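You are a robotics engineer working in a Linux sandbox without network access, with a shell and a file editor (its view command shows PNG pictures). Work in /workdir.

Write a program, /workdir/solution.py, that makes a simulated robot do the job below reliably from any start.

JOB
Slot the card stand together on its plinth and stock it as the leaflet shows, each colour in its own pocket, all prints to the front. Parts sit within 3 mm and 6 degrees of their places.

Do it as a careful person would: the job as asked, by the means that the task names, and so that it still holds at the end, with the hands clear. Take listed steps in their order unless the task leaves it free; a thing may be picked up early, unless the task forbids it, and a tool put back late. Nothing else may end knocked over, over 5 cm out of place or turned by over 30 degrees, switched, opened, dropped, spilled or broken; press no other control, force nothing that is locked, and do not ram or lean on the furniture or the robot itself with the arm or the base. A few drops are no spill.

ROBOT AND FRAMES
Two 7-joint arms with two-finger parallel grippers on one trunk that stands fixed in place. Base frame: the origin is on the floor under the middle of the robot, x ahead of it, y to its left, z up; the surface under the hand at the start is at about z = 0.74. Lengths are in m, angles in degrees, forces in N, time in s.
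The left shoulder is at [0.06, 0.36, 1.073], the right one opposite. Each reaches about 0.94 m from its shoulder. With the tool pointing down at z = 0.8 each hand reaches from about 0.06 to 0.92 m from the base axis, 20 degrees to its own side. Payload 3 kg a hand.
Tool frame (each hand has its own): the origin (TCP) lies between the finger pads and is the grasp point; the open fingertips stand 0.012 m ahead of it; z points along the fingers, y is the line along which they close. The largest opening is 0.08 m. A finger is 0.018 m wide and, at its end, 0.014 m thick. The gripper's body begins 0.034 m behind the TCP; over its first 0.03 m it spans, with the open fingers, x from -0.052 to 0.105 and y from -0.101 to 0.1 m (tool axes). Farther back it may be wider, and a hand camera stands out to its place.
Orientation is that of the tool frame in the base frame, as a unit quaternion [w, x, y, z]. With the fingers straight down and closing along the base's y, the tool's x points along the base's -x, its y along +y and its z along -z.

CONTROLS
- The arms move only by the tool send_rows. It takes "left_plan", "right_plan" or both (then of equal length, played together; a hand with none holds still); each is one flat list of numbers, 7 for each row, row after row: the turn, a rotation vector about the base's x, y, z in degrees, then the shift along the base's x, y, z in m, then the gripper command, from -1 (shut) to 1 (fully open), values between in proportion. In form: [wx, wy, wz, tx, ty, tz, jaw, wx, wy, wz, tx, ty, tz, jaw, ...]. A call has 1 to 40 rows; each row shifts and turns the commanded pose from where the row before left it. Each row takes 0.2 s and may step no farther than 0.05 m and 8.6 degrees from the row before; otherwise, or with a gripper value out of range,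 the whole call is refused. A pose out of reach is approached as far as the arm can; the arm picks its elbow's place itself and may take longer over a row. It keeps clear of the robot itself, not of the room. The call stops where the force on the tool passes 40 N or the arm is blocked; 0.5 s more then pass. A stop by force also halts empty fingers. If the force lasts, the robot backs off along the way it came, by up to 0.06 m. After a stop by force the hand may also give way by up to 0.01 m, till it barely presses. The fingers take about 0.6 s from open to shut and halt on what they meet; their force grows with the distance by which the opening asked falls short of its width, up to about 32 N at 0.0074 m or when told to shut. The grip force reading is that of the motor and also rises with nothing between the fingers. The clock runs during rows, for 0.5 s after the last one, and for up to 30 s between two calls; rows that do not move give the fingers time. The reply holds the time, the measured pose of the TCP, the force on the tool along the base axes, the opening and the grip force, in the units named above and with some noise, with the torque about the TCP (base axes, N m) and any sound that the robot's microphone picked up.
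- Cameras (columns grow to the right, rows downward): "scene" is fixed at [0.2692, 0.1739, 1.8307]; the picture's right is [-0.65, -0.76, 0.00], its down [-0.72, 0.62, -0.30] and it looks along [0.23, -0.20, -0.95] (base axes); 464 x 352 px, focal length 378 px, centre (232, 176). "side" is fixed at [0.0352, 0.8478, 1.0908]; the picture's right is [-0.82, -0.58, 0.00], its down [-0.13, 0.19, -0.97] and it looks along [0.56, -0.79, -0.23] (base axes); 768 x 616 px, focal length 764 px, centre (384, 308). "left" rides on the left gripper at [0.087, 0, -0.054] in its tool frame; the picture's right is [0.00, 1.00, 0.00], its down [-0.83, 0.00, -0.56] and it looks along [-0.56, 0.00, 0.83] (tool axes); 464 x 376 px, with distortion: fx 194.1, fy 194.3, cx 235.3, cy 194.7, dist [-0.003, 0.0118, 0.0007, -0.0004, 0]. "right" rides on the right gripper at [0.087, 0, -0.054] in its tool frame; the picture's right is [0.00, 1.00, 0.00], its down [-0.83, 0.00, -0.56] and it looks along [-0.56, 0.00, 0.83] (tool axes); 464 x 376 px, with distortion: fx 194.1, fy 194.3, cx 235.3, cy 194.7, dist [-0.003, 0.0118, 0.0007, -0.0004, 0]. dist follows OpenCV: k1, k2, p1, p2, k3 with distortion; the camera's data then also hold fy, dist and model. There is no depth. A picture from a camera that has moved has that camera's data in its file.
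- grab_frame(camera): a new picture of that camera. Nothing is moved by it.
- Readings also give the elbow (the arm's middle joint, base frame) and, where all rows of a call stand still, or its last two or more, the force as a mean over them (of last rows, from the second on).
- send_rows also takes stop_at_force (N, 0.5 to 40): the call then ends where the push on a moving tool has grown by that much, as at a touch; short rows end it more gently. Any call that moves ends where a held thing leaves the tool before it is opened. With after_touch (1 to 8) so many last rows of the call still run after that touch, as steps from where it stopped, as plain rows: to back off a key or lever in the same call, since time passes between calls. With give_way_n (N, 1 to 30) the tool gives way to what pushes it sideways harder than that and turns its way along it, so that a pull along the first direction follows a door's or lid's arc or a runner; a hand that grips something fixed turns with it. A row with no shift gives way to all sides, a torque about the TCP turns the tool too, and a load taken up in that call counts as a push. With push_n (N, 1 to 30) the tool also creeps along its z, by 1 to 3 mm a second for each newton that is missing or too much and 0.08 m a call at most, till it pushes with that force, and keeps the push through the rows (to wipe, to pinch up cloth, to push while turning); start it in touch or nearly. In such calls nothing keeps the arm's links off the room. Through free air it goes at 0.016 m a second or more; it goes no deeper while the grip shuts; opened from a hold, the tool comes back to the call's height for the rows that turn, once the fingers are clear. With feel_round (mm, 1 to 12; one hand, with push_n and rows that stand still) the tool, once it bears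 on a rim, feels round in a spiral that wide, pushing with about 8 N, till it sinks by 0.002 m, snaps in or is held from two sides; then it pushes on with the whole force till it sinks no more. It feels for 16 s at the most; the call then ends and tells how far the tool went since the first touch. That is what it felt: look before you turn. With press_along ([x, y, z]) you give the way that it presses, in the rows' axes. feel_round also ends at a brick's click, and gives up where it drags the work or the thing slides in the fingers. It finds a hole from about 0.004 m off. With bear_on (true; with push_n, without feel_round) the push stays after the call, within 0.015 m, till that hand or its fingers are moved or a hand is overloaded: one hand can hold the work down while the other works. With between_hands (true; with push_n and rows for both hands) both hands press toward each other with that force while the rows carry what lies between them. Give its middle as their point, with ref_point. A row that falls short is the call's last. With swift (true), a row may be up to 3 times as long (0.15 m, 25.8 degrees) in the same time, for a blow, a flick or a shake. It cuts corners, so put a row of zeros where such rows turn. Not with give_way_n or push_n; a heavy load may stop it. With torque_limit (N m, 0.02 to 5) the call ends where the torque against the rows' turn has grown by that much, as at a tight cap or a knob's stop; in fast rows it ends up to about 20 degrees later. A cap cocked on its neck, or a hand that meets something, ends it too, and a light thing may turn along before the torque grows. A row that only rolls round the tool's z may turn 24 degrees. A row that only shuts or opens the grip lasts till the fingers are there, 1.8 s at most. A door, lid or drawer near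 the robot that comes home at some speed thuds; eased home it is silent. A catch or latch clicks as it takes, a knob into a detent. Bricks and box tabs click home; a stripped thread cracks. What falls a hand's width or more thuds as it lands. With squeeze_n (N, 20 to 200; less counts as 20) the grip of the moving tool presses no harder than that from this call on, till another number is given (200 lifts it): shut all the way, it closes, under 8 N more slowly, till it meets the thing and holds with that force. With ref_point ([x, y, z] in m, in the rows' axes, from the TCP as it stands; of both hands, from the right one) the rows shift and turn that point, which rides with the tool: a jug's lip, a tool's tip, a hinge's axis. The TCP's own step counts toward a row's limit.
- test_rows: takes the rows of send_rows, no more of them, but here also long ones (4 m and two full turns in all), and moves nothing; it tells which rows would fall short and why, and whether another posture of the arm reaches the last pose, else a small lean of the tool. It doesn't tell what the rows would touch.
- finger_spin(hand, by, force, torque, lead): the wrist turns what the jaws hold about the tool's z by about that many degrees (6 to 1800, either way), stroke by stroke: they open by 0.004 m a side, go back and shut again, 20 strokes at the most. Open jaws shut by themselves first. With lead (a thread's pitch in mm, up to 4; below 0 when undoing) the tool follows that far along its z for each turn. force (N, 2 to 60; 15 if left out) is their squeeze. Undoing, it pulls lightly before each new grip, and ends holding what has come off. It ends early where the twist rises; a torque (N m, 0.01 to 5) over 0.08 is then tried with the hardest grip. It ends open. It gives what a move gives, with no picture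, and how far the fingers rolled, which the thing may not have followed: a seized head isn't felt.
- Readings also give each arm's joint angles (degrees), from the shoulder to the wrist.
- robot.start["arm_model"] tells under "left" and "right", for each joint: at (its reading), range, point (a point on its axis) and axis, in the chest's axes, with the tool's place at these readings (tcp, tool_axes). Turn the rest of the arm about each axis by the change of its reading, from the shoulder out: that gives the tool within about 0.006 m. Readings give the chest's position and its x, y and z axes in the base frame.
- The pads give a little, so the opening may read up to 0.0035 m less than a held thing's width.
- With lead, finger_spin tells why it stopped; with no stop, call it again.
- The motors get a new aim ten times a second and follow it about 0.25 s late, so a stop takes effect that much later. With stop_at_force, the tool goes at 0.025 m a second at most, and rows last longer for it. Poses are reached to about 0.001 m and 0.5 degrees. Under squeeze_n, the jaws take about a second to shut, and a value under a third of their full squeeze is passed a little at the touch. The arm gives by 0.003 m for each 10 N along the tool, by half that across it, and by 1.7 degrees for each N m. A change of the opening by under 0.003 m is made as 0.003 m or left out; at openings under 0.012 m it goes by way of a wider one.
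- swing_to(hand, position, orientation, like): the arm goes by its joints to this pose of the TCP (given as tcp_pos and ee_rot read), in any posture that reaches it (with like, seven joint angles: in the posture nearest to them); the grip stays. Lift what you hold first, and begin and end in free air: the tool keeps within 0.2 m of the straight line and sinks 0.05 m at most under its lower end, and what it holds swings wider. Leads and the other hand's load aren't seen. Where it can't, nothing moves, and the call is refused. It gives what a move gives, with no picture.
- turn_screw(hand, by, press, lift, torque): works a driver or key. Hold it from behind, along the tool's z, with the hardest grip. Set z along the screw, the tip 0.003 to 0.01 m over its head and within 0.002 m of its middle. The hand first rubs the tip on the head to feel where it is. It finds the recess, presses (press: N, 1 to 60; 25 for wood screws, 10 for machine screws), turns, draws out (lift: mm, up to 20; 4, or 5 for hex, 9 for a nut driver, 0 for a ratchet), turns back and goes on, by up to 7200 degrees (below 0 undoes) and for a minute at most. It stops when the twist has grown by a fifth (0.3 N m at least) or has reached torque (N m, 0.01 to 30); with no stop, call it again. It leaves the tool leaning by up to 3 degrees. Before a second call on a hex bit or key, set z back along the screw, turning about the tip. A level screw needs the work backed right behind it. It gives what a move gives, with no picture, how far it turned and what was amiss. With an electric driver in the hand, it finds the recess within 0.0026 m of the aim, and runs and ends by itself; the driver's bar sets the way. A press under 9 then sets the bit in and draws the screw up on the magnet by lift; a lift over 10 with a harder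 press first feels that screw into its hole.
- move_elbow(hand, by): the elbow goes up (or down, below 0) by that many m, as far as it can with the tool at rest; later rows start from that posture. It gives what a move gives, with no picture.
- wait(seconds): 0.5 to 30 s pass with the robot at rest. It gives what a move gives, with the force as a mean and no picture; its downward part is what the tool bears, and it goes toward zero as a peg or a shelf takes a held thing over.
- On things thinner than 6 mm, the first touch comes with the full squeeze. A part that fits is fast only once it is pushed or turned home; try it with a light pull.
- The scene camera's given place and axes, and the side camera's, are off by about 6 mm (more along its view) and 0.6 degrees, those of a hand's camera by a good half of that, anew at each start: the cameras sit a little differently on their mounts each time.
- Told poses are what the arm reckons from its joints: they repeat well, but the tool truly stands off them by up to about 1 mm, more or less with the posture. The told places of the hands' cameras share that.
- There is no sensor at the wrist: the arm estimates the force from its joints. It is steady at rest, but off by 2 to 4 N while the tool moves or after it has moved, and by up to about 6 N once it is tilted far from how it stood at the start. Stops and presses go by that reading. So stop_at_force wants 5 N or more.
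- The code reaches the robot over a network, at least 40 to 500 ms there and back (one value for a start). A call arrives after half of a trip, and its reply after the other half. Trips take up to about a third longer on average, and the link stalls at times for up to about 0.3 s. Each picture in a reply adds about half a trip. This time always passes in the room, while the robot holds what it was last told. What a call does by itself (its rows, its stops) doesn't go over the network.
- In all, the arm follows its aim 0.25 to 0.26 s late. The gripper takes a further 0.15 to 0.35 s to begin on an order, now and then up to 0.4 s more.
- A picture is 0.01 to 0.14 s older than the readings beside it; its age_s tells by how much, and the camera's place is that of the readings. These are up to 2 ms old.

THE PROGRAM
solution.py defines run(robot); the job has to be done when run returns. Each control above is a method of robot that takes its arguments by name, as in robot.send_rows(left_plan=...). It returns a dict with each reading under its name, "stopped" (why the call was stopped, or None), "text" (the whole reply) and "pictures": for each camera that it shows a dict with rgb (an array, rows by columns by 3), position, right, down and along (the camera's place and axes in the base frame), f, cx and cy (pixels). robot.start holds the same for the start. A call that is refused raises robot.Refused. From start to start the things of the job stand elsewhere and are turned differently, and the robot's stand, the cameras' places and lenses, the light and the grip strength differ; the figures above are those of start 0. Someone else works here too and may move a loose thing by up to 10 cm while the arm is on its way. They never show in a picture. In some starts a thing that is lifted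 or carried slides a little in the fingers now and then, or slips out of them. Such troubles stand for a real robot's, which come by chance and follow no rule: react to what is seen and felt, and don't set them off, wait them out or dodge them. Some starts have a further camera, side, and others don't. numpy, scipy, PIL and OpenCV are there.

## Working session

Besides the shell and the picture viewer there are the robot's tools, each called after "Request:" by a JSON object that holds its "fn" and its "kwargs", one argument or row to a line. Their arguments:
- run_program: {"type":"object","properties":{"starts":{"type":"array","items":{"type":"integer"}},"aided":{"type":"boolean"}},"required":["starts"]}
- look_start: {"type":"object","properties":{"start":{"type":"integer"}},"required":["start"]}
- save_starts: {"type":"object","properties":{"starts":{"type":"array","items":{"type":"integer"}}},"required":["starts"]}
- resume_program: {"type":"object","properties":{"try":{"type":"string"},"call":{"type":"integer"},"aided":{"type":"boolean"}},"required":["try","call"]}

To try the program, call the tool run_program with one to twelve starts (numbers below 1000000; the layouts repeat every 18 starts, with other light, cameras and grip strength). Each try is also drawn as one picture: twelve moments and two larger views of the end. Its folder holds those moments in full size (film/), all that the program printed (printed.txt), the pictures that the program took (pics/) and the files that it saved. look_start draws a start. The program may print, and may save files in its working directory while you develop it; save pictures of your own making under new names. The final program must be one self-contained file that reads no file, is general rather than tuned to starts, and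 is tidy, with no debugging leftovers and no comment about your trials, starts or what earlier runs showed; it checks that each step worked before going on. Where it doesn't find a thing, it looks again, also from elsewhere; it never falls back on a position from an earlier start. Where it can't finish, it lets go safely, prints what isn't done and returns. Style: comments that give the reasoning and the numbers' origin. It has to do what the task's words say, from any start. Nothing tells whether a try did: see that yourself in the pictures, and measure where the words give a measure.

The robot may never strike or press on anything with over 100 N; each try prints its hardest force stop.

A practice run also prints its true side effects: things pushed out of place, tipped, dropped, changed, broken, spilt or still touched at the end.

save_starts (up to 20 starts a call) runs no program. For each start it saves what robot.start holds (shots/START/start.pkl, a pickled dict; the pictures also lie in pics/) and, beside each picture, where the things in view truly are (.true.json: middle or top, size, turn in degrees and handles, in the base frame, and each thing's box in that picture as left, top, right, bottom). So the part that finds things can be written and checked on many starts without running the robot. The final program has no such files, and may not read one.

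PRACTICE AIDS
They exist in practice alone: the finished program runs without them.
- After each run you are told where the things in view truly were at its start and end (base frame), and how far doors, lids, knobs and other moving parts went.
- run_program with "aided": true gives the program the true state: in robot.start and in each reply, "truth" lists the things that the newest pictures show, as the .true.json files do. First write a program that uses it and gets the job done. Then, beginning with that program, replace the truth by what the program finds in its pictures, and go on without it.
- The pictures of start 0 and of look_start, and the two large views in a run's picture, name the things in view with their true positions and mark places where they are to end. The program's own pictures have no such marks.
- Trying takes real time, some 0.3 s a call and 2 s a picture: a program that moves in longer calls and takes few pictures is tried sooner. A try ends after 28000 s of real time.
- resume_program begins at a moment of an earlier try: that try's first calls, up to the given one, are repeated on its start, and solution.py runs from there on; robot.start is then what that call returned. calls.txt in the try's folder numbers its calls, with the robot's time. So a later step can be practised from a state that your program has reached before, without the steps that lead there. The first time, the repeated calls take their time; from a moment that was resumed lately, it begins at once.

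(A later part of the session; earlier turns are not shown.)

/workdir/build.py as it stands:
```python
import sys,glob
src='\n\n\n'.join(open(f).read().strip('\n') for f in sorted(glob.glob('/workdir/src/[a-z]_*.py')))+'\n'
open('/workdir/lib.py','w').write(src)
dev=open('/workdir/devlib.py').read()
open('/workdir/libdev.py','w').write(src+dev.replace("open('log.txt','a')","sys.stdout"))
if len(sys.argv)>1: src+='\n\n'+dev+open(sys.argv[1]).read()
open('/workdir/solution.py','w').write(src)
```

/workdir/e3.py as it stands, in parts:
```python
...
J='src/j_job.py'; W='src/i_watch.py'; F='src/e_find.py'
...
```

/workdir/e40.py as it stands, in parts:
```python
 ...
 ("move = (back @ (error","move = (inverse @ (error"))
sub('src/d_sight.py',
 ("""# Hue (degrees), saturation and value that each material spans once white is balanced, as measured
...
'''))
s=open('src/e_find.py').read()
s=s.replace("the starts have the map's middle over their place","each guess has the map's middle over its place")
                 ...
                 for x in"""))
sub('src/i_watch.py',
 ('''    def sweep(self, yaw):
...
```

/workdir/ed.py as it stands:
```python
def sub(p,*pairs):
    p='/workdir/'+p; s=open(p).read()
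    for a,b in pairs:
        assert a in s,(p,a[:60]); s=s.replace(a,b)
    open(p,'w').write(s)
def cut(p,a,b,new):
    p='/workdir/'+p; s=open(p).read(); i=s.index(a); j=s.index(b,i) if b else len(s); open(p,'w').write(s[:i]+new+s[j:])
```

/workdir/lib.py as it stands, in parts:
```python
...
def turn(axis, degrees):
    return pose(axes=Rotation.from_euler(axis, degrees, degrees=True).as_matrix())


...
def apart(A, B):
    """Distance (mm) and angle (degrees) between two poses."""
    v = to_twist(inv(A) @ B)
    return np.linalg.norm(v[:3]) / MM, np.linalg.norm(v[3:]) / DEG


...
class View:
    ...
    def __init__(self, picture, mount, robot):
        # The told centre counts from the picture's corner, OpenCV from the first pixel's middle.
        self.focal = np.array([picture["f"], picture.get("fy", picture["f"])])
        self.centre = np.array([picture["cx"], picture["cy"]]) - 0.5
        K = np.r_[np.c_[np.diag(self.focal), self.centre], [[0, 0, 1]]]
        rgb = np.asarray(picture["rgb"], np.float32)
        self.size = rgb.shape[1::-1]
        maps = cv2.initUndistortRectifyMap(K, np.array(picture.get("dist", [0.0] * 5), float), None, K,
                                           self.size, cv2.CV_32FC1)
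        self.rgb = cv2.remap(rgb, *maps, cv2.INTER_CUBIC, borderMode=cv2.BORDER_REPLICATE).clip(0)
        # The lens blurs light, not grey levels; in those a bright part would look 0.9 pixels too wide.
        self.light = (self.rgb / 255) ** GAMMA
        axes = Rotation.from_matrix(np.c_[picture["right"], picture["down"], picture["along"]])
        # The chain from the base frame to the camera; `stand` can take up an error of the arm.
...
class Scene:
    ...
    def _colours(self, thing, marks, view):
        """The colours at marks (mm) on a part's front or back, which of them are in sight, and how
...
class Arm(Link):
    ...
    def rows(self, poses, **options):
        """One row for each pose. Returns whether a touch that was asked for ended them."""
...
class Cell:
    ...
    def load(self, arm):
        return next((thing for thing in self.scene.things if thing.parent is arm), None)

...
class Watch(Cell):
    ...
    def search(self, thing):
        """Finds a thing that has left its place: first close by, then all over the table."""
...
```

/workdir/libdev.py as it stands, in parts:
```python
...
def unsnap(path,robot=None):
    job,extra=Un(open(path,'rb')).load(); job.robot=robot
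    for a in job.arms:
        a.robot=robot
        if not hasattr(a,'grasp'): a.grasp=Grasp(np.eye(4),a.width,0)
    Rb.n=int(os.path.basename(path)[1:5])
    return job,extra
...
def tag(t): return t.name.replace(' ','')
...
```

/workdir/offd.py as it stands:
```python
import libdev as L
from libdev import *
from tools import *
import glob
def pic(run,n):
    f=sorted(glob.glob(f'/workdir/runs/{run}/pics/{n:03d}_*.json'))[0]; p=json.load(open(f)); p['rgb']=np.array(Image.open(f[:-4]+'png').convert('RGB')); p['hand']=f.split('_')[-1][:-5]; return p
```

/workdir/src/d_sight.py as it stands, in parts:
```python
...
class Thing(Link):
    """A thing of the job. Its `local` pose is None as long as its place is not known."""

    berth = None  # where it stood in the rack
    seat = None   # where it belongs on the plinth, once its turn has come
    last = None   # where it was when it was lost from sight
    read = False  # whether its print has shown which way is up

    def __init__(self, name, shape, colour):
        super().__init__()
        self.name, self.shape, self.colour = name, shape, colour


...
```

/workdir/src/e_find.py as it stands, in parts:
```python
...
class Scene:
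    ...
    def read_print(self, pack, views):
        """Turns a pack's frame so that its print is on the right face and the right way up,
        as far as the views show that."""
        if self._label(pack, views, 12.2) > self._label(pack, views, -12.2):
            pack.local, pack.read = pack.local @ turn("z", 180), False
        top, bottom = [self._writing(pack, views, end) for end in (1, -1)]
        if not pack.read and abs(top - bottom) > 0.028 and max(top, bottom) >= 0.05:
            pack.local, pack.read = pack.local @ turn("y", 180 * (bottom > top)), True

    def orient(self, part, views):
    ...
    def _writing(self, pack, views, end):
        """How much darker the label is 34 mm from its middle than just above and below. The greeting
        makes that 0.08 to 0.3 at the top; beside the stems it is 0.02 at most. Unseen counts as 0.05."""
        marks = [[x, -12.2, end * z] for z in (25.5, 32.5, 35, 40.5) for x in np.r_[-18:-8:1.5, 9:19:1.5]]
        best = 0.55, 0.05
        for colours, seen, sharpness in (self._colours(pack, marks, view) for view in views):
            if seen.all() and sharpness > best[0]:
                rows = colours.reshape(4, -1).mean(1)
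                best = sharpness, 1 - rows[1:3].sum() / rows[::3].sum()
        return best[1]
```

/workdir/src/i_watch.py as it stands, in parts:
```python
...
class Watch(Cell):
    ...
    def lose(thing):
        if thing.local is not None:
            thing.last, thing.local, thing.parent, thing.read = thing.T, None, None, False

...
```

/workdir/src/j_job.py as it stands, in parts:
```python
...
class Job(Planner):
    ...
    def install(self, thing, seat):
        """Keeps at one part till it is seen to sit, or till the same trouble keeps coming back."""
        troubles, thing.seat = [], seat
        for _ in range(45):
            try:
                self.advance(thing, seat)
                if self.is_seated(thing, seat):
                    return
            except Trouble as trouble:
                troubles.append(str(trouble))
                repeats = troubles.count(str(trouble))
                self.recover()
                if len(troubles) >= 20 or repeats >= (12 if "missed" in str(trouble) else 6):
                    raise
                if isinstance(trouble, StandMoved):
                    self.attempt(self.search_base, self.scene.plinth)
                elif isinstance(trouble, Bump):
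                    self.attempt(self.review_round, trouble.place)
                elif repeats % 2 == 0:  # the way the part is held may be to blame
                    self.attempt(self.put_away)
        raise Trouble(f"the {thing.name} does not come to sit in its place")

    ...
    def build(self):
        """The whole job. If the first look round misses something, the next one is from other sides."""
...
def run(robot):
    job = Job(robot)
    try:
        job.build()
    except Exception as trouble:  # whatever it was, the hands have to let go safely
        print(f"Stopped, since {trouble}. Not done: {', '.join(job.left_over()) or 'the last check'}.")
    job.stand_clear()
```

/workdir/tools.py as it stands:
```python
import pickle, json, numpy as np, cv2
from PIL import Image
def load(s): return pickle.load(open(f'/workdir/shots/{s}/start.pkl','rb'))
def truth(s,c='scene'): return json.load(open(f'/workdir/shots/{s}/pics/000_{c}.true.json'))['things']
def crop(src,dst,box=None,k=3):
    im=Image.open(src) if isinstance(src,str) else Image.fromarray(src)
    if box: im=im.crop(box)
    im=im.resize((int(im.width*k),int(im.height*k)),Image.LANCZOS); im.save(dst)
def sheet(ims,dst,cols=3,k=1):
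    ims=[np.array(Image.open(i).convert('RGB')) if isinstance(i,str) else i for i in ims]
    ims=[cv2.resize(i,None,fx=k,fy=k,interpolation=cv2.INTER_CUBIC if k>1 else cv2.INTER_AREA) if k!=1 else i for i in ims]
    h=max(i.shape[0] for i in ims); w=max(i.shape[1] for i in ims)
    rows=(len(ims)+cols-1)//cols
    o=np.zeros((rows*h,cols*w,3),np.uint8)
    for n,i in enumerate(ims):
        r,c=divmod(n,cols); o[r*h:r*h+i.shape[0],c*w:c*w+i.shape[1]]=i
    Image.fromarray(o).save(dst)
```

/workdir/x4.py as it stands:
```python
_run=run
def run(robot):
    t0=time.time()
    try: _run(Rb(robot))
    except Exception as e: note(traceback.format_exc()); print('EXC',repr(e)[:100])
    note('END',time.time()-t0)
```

View /workdir/v/a.png

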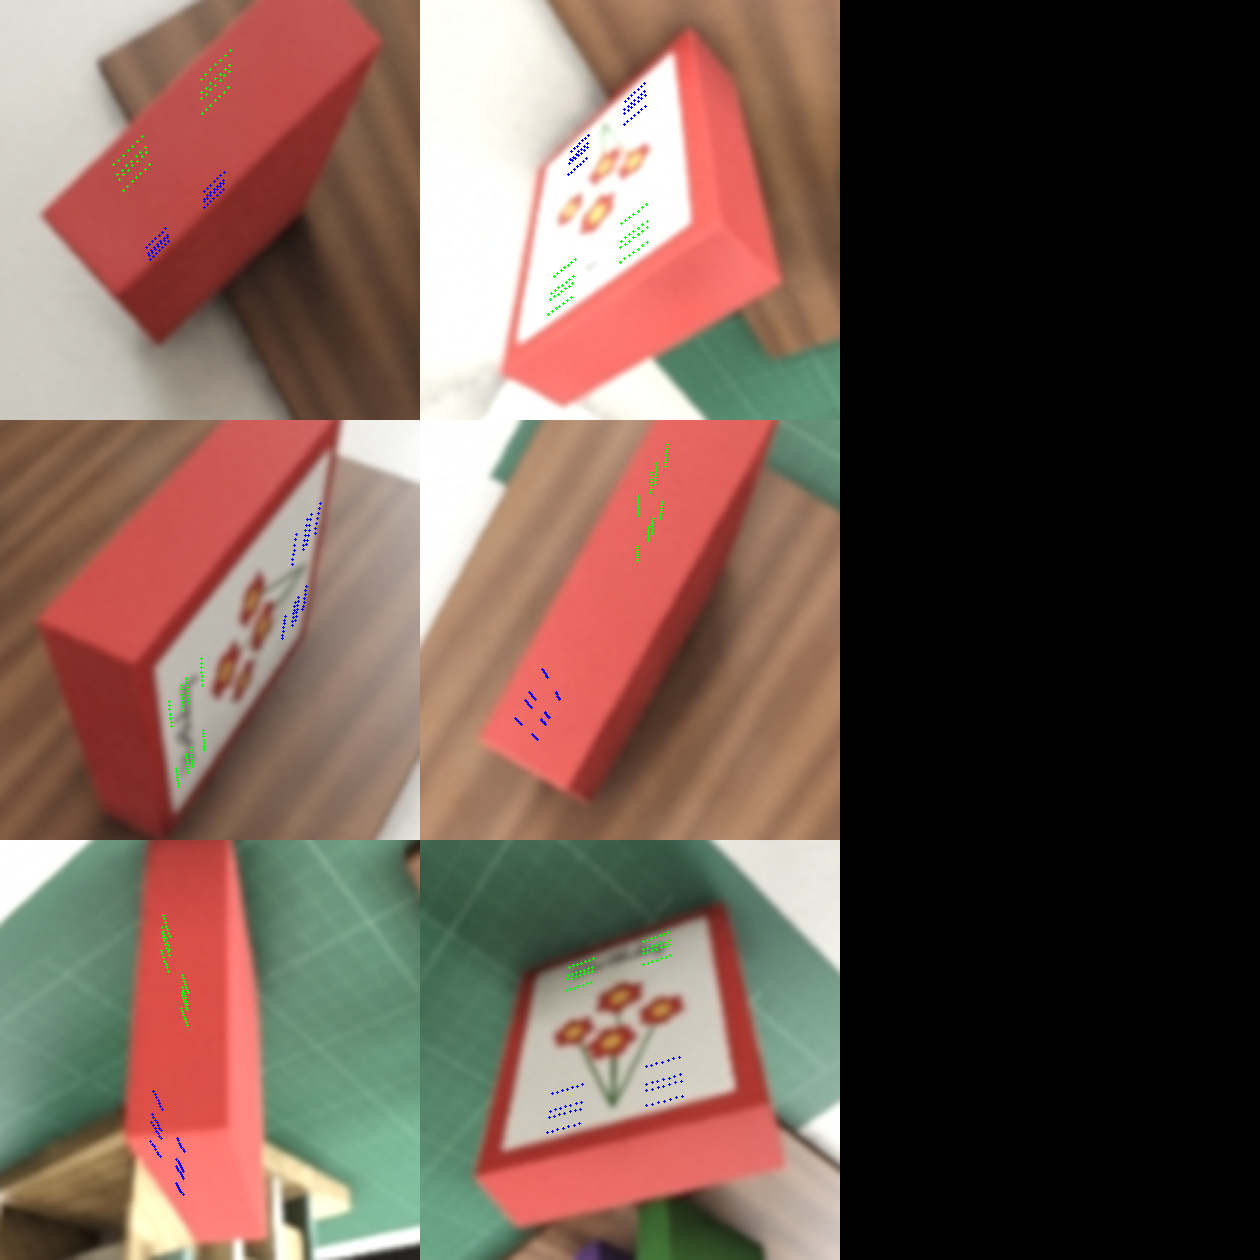

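```bash
cd /workdir && cat > t140.py <<'E'
from offd import *
import sys,pickle
L.note=lambda *a:None
out=[]
for run in sys.argv[2:]:
  for f in sorted(glob.glob(f'runs/{run}_start*/s*_i_*pack.pkl')):
    try: J,V=unsnap(f)
    except Exception as e: continue
    S=J.scene; t=next(x for x in S.things if tag(x)==f.split('_i_')[1][:-4])
    if t.local is None: continue
    for k,v in enumerate(V):
        marks=[[x,-12.2,z] for z in range(-42,43,3) for x in range(-27,28,3)]
        col,seen,sh=S._colours(t,marks,v)
        if sh<0.2: continue
        w=[]
        for end in (1,-1):
            m=[[x, -12.2, end * z] for z in (25.5, 32.5, 35, 40.5) for x in np.r_[-18:-8:1.5, 9:19:1.5]]
            c,s,h=S._colours(t,m,v); rows=c.reshape(4,-1).mean(1); w.append((s.all(),h,rows.max(),1-rows[1:3].sum()/rows[::3].sum()))
        out.append(dict(f=f,k=k,colour=t.colour,read=t.read,col=col.reshape(29,19,3),seen=seen.reshape(29,19),sh=sh,w=w))
pickle.dump(out,open(sys.argv[1],'wb')); print(len(out))
E
(timeout 560 python t140.py v/fl1.pkl 061 063 & timeout 560 python t140.py v/fl2.pkl 056 060; wait) 2>&1 | tail -3
python - <<'E'
import re,glob,collections
W=[]
for run in ('036','038','056','060','061'):
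  for d in sorted(glob.glob(f'/workdir/runs/{run}_start*')):
    read=set(); top=None
    for l in open(d+'/log.txt'):
        m=re.search(r'writing (\w+) pack (-?1) (\S+)',l)
        if m:
            if m.group(2)=='1': top=float(m.group(3))
            elif m.group(1) in read: W.append((top,float(m.group(3)),d[-12:],l.split()[0],m.group(1)))
        m=re.search(r'LABEL (\w+) pack True',l)
        if m: read.add(m.group(1))
        m=re.search(r'FIND (\w+) pack',l)
        if m: read.discard(m.group(1))
print(len(W),'later readings; against:',[w for w in W if w[1]-w[0]>0.005])
E
```

```text
134
254
704 later readings; against: []
```

```bash
cd /workdir && cat > t141.py <<'E'
import pickle,numpy as np,cv2,collections
D=pickle.load(open('v/fl1.pkl','rb'))+pickle.load(open('v/fl2.pkl','rb'))
Z=np.arange(-42,43,3); X=np.arange(-27,28,3)
for d in D:
    if '063_start171' in d['f'] and d['colour']=='red': d['col']=d['col'][::-1,::-1]; d['seen']=d['seen'][::-1,::-1]; d['w']=d['w'][::-1]
G=[d for d in D if d['read']]
ims=[]
for c in ('pink','red','yellow','green','blue','purple'):
    A=np.array([d['col']/np.percentile(d['col'],85,axis=(0,1)) for d in G if d['colour']==c and d['seen'].all() and d['sh']>.5]); m=np.median(A,0)
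    ims.append(cv2.resize((m[::-1]*230).clip(0,255).astype(np.uint8),None,fx=10,fy=10,interpolation=cv2.INTER_NEAREST)[...,::-1])
    print(c,len(A),(m.min(2)[:,2:-2].mean(1)*100).round().astype(int))
cv2.imwrite('v/a.png',np.hstack(ims))
for lo,hi,xw in ((9,18,18),(9,15,21),(12,18,15)):
  R=collections.defaultdict(list)
  for d in G:
    a=(Z>=lo)&(Z<=hi); b=a[::-1]; x=abs(X)<=xw; ok=(d['seen'][a]&d['seen'][b][::-1])[:,x]
    if ok.all() and d['sh']>.3:
        p=d['col'].min(2); u,l=p[a][:,x].mean(),p[b][:,x].mean(); R[d['colour']].append(((l-u)/(l+u)*2,round(d['sh'],2),d['f'][5:],d['k']))
  print(lo,hi,xw)
  for c,v in R.items(): v.sort(); print('  ',c,len(v),np.round([x[0] for x in v[:5]],2),'median',round(v[len(v)//2][0],2),v[0][1:])
print('bright',[(d['f'][5:],d['k'],[(round(w[2]),round(w[3],2)) for w in d['w']]) for d in D if max(w[2] for w in d['w'])>235 and d['sh']>.45])
E
python t141.py | sed 's/np.float64//g;s/np.float32//g'
```

```text
pink 62 [86 89 88 88 87 89 89 88 90 86 84 80 77 72 73 78 85 90 87 91 95 99 99 98
 72 80 87 99 98]
red 43 [77 86 86 86 86 88 89 89 89 78 74 70 59 56 60 64 72 74 78 75 86 97 98 98
 94 78 89 95 98]
yellow 47 [73 84 85 85 85 86 87 87 86 77 72 67 54 55 58 65 74 81 79 84 92 99 99 98
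 97 82 86 97 95]
green 36 [ 65  75  76  76  77  79  80  81  79  70  66  60  45  41  53  53  59  72
  73  77  82  97  99  99  70  80  90 100 100]
blue 37 [81 84 85 84 84 86 86 87 88 79 80 73 60 60 65 65 68 80 77 81 84 98 99 98
 90 73 87 95 98]
purple 46 [74 83 85 85 85 86 87 88 88 82 81 77 66 65 68 72 76 82 83 84 89 98 99 99
 95 79 91 97 99]
9 18 18
   green 54 [-0.23 -0.23 -0.22 -0.21 -0.21] median -0.1 ((0.8), '061_start165/s0600_i_greenpack.pkl', 2)
   pink 79 [-0.31 -0.29 -0.29 -0.27 -0.27] median -0.07 ((0.79), '061_start159/s0476_i_pinkpack.pkl', 2)
   yellow 57 [-0.51 -0.35 -0.23 -0.23 -0.23] median -0.1 ((0.89), '056_start118/s0433_i_yellowpack.pkl', 2)
   red 51 [-0.25 -0.12 -0.12 -0.08 -0.07] median 0.0 ((0.41), '056_start116/s0643_i_redpack.pkl', 0)
   blue 46 [-0.26 -0.18 -0.15 -0.12 -0.12] median 0.0 ((0.85), '061_start167/s0563_i_bluepack.pkl', 1)
   purple 52 [-0.18 -0.17 -0.12 -0.11 -0.11] median -0.03 ((0.78), '060_start155/s0898_i_purplepack.pkl', 1)
9 15 21
   green 53 [-0.22 -0.22 -0.22 -0.22 -0.21] median -0.1 ((0.8), '061_start165/s0600_i_greenpack.pkl', 2)
   pink 79 [-0.26 -0.26 -0.25 -0.24 -0.24] median -0.07 ((0.79), '061_start159/s0476_i_pinkpack.pkl', 2)
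   yellow 57 [-0.44 -0.3  -0.23 -0.22 -0.22] median -0.11 ((0.89), '056_start118/s0433_i_yellowpack.pkl', 2)
   red 51 [-0.22 -0.15 -0.13 -0.08 -0.07] median -0.01 ((0.41), '056_start116/s0643_i_redpack.pkl', 0)
   blue 46 [-0.27 -0.18 -0.17 -0.13 -0.12] median -0.03 ((0.85), '061_start167/s0563_i_bluepack.pkl', 1)
   purple 52 [-0.17 -0.17 -0.12 -0.1  -0.1 ] median -0.04 ((0.78), '060_start155/s0898_i_purplepack.pkl', 1)
12 18 15
   green 54 [-0.22 -0.22 -0.21 -0.2  -0.19] median -0.07 ((0.51), '060_start155/s0866_i_greenpack.pkl', 0)
   pink 79 [-0.35 -0.32 -0.3  -0.29 -0.27] median -0.06 ((0.79), '061_start159/s0476_i_pinkpack.pkl', 2)
   yellow 57 [-0.56 -0.38 -0.22 -0.22 -0.22] median -0.09 ((0.89), '056_start118/s0433_i_yellowpack.pkl', 2)
   red 51 [-0.26 -0.11 -0.09 -0.07 -0.06] median 0.01 ((0.41), '056_start116/s0643_i_redpack.pkl', 0)
   blue 46 [-0.21 -0.18 -0.12 -0.1  -0.1 ] median 0.05 ((0.85), '061_start167/s0563_i_bluepack.pkl', 1)
   purple 52 [-0.18 -0.17 -0.11 -0.11 -0.1 ] median -0.02 ((0.78), '060_start155/s0898_i_purplepack.pkl', 1)
bright [('061_start156/s0063_i_greenpack.pkl', 0, [(244, (0.14)), (242, (-0.0))]), ('061_start157/s0445_i_yellowpack.pkl', 0, [(236, (0.22)), (236, (0.0))]), ('061_start157/s0466_i_yellowpack.pkl', 1, [(233, (0.15)), (235, (-0.0))]), ('061_start161/s0765_i_redpack.pkl', 0, [(256, (0.03)), (253, (-0.0))]), ('061_start161/s0765_i_redpack.pkl', 1, [(257, (0.12)), (249, (0.01))]), ('061_start161/s0835_i_purplepack.pkl', 0, [(237, (0.21)), (223, (0.01))]), ('061_start164/s0550_i_redpack.pkl', 1, [(236, (0.15)), (209, (-0.07))]), ('061_start165/s0067_i_yellowpack.pkl', 0, [(235, (0.17)), (229, (-0.0))]), ('061_start165/s0532_i_redpack.pkl', 0, [(256, (0.1)), (243, (-0.06))]), ('061_start165/s0532_i_redpack.pkl', 1, [(237, (0.13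)), (220, (0.0))]), ('063_start171/s0500_i_bluepack.pkl', 0, [(252, (0.12)), (241, (-0.05))]), ('063_start171/s0535_i_redpack.pkl', 1, [(257, (0.0)), (257, (-0.0))]), ('063_start171/s0645_i_purplepack.pkl', 1, [(238, (0.12)), (224, (-0.05))]), ('056_start112/s0400_i_pinkpack.pkl', 0, [(239, (0.16)), (241, (-0.0))]), ('056_start112/s0720_i_purplepack.pkl', 1, [(235, (0.14)), (239, (-0.0))]), ('056_start112/s0739_i_purplepack.pkl', 0, [(238, (0.14)), (233, (-0.0))]), ('056_start115/s0569_i_redpack.pkl', 2, [(252, (0.18)), (241, (0.0))]), ('056_start116/s0456_i_pinkpack.pkl', 2, [(249, (0.15)), (245, (-0.01))]), ('056_start117/s0520_i_redpack.pkl', 1, [(257, (0.09)), (256, (0.01))]), ('056_start119/s0611_i_bluepack.pkl', 0, [(257, (0.19)), (256, (-0.0))]), ('056_start119/s0611_i_bluepack.pkl', 1, [(241, (0.19)), (245, (0.0))]), ('056_start120/s0062_i_greenpack.pkl', 1, [(253, (0.1)), (253, (0.0))]), ('056_start121/s0453_i_yellowpack.pkl', 1, [(246, (0.18)), (244, (-0.0))]), ('056_start123/s0481_i_yellowpack.pkl', 2, [(235, (0.25)), (198, (0.01))]), ('056_start123/s0595_i_redpack.pkl', 1, [(231, (0.15)), (239, (0.0))]), ('060_start144/s0624_i_purplepack.pkl', 0, [(243, (0.17)), (248, (0.01))]), ('060_start144/s0624_i_purplepack.pkl', 1, [(244, (0.17)), (243, (0.01))]), ('060_start146/s0382_i_pinkpack.pkl', 2, [(245, (0.16)), (227, (0.01))]), ('060_start146/s0406_i_pinkpack.pkl', 1, [(256, (0.11)), (249, (0.0))]), ('060_start147/s0059_i_yellowpack.pkl', 1, [(244, (0.18)), (244, (-0.0))]), ('060_start147/s0472_i_yellowpack.pkl', 1, [(257, (0.09)), (256, (-0.01))]), ('060_start147/s0504_i_redpack.pkl', 0, [(257, (0.08)), (246, (-0.02))]), ('060_start148/s0429_i_pinkpack.pkl', 0, [(243, (0.16)), (240, (0.0))]), ('060_start148/s0747_i_purplepack.pkl', 0, [(253, (0.13)), (248, (0.0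))]), ('060_start155/s0814_i_bluepack.pkl', 0, [(237, (0.24)), (230, (0.0))])]
```

View /workdir/v/a.png

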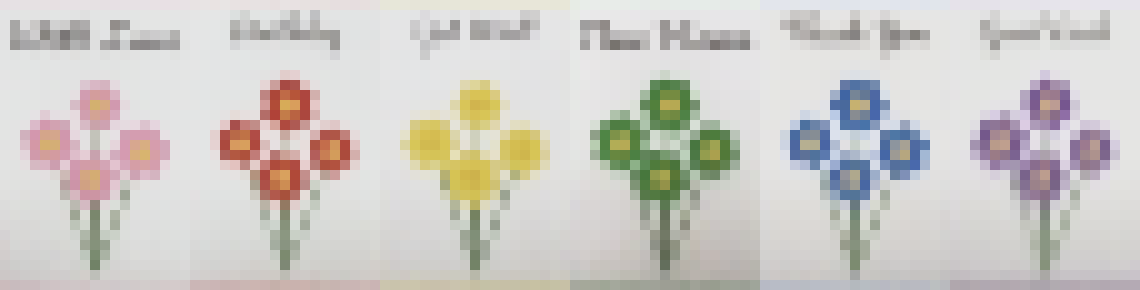

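```bash
cd /workdir && cat > e41.py <<'E'
from ed import *
sub('src/d_sight.py',
 ("""    berth = None  # where it stood in the rack
    seat = None   # where it belongs on the plinth, once its turn has come
    last = None   # where it was when it was lost from sight
    read = False  # whether its print has shown which way is up
""","""    berth = None  # where it stood in the rack
    seat = None   # where it belongs on the plinth, once its turn has come
    last = None   # where it was when it was lost from sight
    read = 0      # how strongly its print has shown which way is up
"""))
sub('src/e_find.py',
 ("""        as far as the views show that.\"\"\"""","""        as far as the views show that. Readings add up, so a clear one outweighs a faint one.\"\"\""""),
 ("""pack.local @ turn("z", 180), False""","""pack.local @ turn("z", 180), 0"""),
 ("""        if not pack.read and abs(top - bottom) > 0.028 and max(top, bottom) >= 0.05:
            pack.local, pack.read = pack.local @ turn("y", 180 * (bottom > top)), True
""","""        if abs(top - bottom) > 0.028 and max(top, bottom) >= 0.05:
            upright = pack.read + top - bottom
            pack.local, pack.read = pack.local @ turn("y", 180 * (upright < 0)), abs(upright)
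"""),
 ("""            if seen.all() and sharpness > best[0]:
                rows = colours.reshape(4, -1).mean(1)
                best = sharpness, 1 - rows[1:3].sum() / rows[::3].sum()
""","""            rows = colours.reshape(4, -1).mean(1)
            darker = 1 - rows[1:3].sum() / rows[::3].sum()
            # Near the top grey level, 255, the greeting may be bleached out, so a blank proves nothing.
            if seen.all() and sharpness > best[0] and (rows.max() < 245 or darker > 0.05):
                best = sharpness, darker
"""))
sub('src/i_watch.py',("thing.T, None, None, False","thing.T, None, None, 0"))
E
python e41.py && python build.py x4.py && grep -n "\.read\b" src/*.py | cut -c1-150 && cat > t142.py <<'E'
from offd import *
L.note=lambda *a:None
def go(f,prep):
    J,V=unsnap(f); S=J.scene; t=next(x for x in S.things if tag(x)==f.split('_i_')[1][:-4]); prep(t); b=t.T; S.read_print(t,V); return round(float(t.read),2),round(apart(b,t.T)[1])
def fresh(t): t.read=0
def weak(t): t.read=0.05
R='runs/063_start171/'
print('bleached view, unread ->',go(R+'s0535_i_redpack.pkl',fresh))
print('wrong faint verdict, clear views ->',go(R+'s0557_i_redpack.pkl',weak),go(R+'s0577_i_redpack.pkl',weak))
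import collections; C=collections.Counter()
for f in sorted(glob.glob('runs/061_start*/s*_i_*pack.pkl')):
    was=[]
    def p(t): was.append(bool(t.read)); t.read=0
    r=go(f,p); C[was[0],r[0]>0,r[1]]+=1
print('(was read, is read, turned):',C)
E
timeout 500 python t142.py; timeout 300 python smoke.py "[0]" | tail -2
```

```text
src/e_find.py:458:            pack.local, pack.read = pack.local @ turn("z", 180), 0
src/e_find.py:461:            upright = pack.read + top - bottom
src/e_find.py:462:            pack.local, pack.read = pack.local @ turn("y", 180 * (upright < 0)), abs(upright)
src/i_watch.py:197:            thing.last, thing.local, thing.parent, thing.read = thing.T, None, None, 0
src/i_watch.py:352:        while not pack.read and len(more) < 2 and pack.T[2, 1] < 0.5:  # no view gets under a pack
src/j_job.py:502:        if thing.shape is PACK and not thing.read and thing.T[2, 2] < 0.9:
bleached view, unread -> (0.0, 0)
wrong faint verdict, clear views -> (0.07, 180) (0.07, 180)
(was read, is read, turned): Counter({(True, True, 0): 83, (False, False, 0): 6})
0 ok 399 calls [] [] 79
```

```bash
cd /workdir && cat > e42.py <<'E'
from ed import *
sub('src/j_job.py',
 ("""                    raise
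                if isinstance(trouble, StandMoved):
""","""                    raise
                print(f"Setback with the {thing.name} ({trouble}); going on.")
                if isinstance(trouble, StandMoved):
"""),
 ("""        job.build()
    except""","""        job.build()
        print("The stand is built and stocked.")
    except"""))
E
python e42.py && python build.py x4.py && timeout 300 python smoke.py "[0]" | tail -2; python build.py && cp -r src src_bak17 && cp solution.py final_e42.py && awk 'length>120' solution.py | wc -l; tail -32 solution.py
```

```text
0 ok 399 calls [] [] 87
0
                if yaw < 0:
                    raise
        for step in self.steps():
            self.install(*step)
            self.done.append(step)
        self.check_stand()
        for _ in range(12):  # to get at one part, others may have to come out again
            if not self.unseated():
                return
            self.install(*self.unseated()[0])
        raise Trouble("parts keep coming out of their places")

    def left_over(self):
        scene = self.scene
        seated = [thing for thing, seat in self.done if self.is_seated(thing, seat)]
        return [thing.name for thing in scene.racked + scene.shelves + scene.packs if thing not in seated]

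    def stand_clear(self):
        """Puts down what a hand still holds, and takes both hands away."""
        self.attempt(self.put_away)
        for arm in self.arms:
            self.attempt(self.park, arm)


def run(robot):
    job = Job(robot)
    try:
        job.build()
        print("The stand is built and stocked.")
    except Exception as trouble:  # whatever it was, the hands have to let go safely
        print(f"Stopped, since {trouble}. Not done: {', '.join(job.left_over()) or 'the last check'}.")
    job.stand_clear()
```

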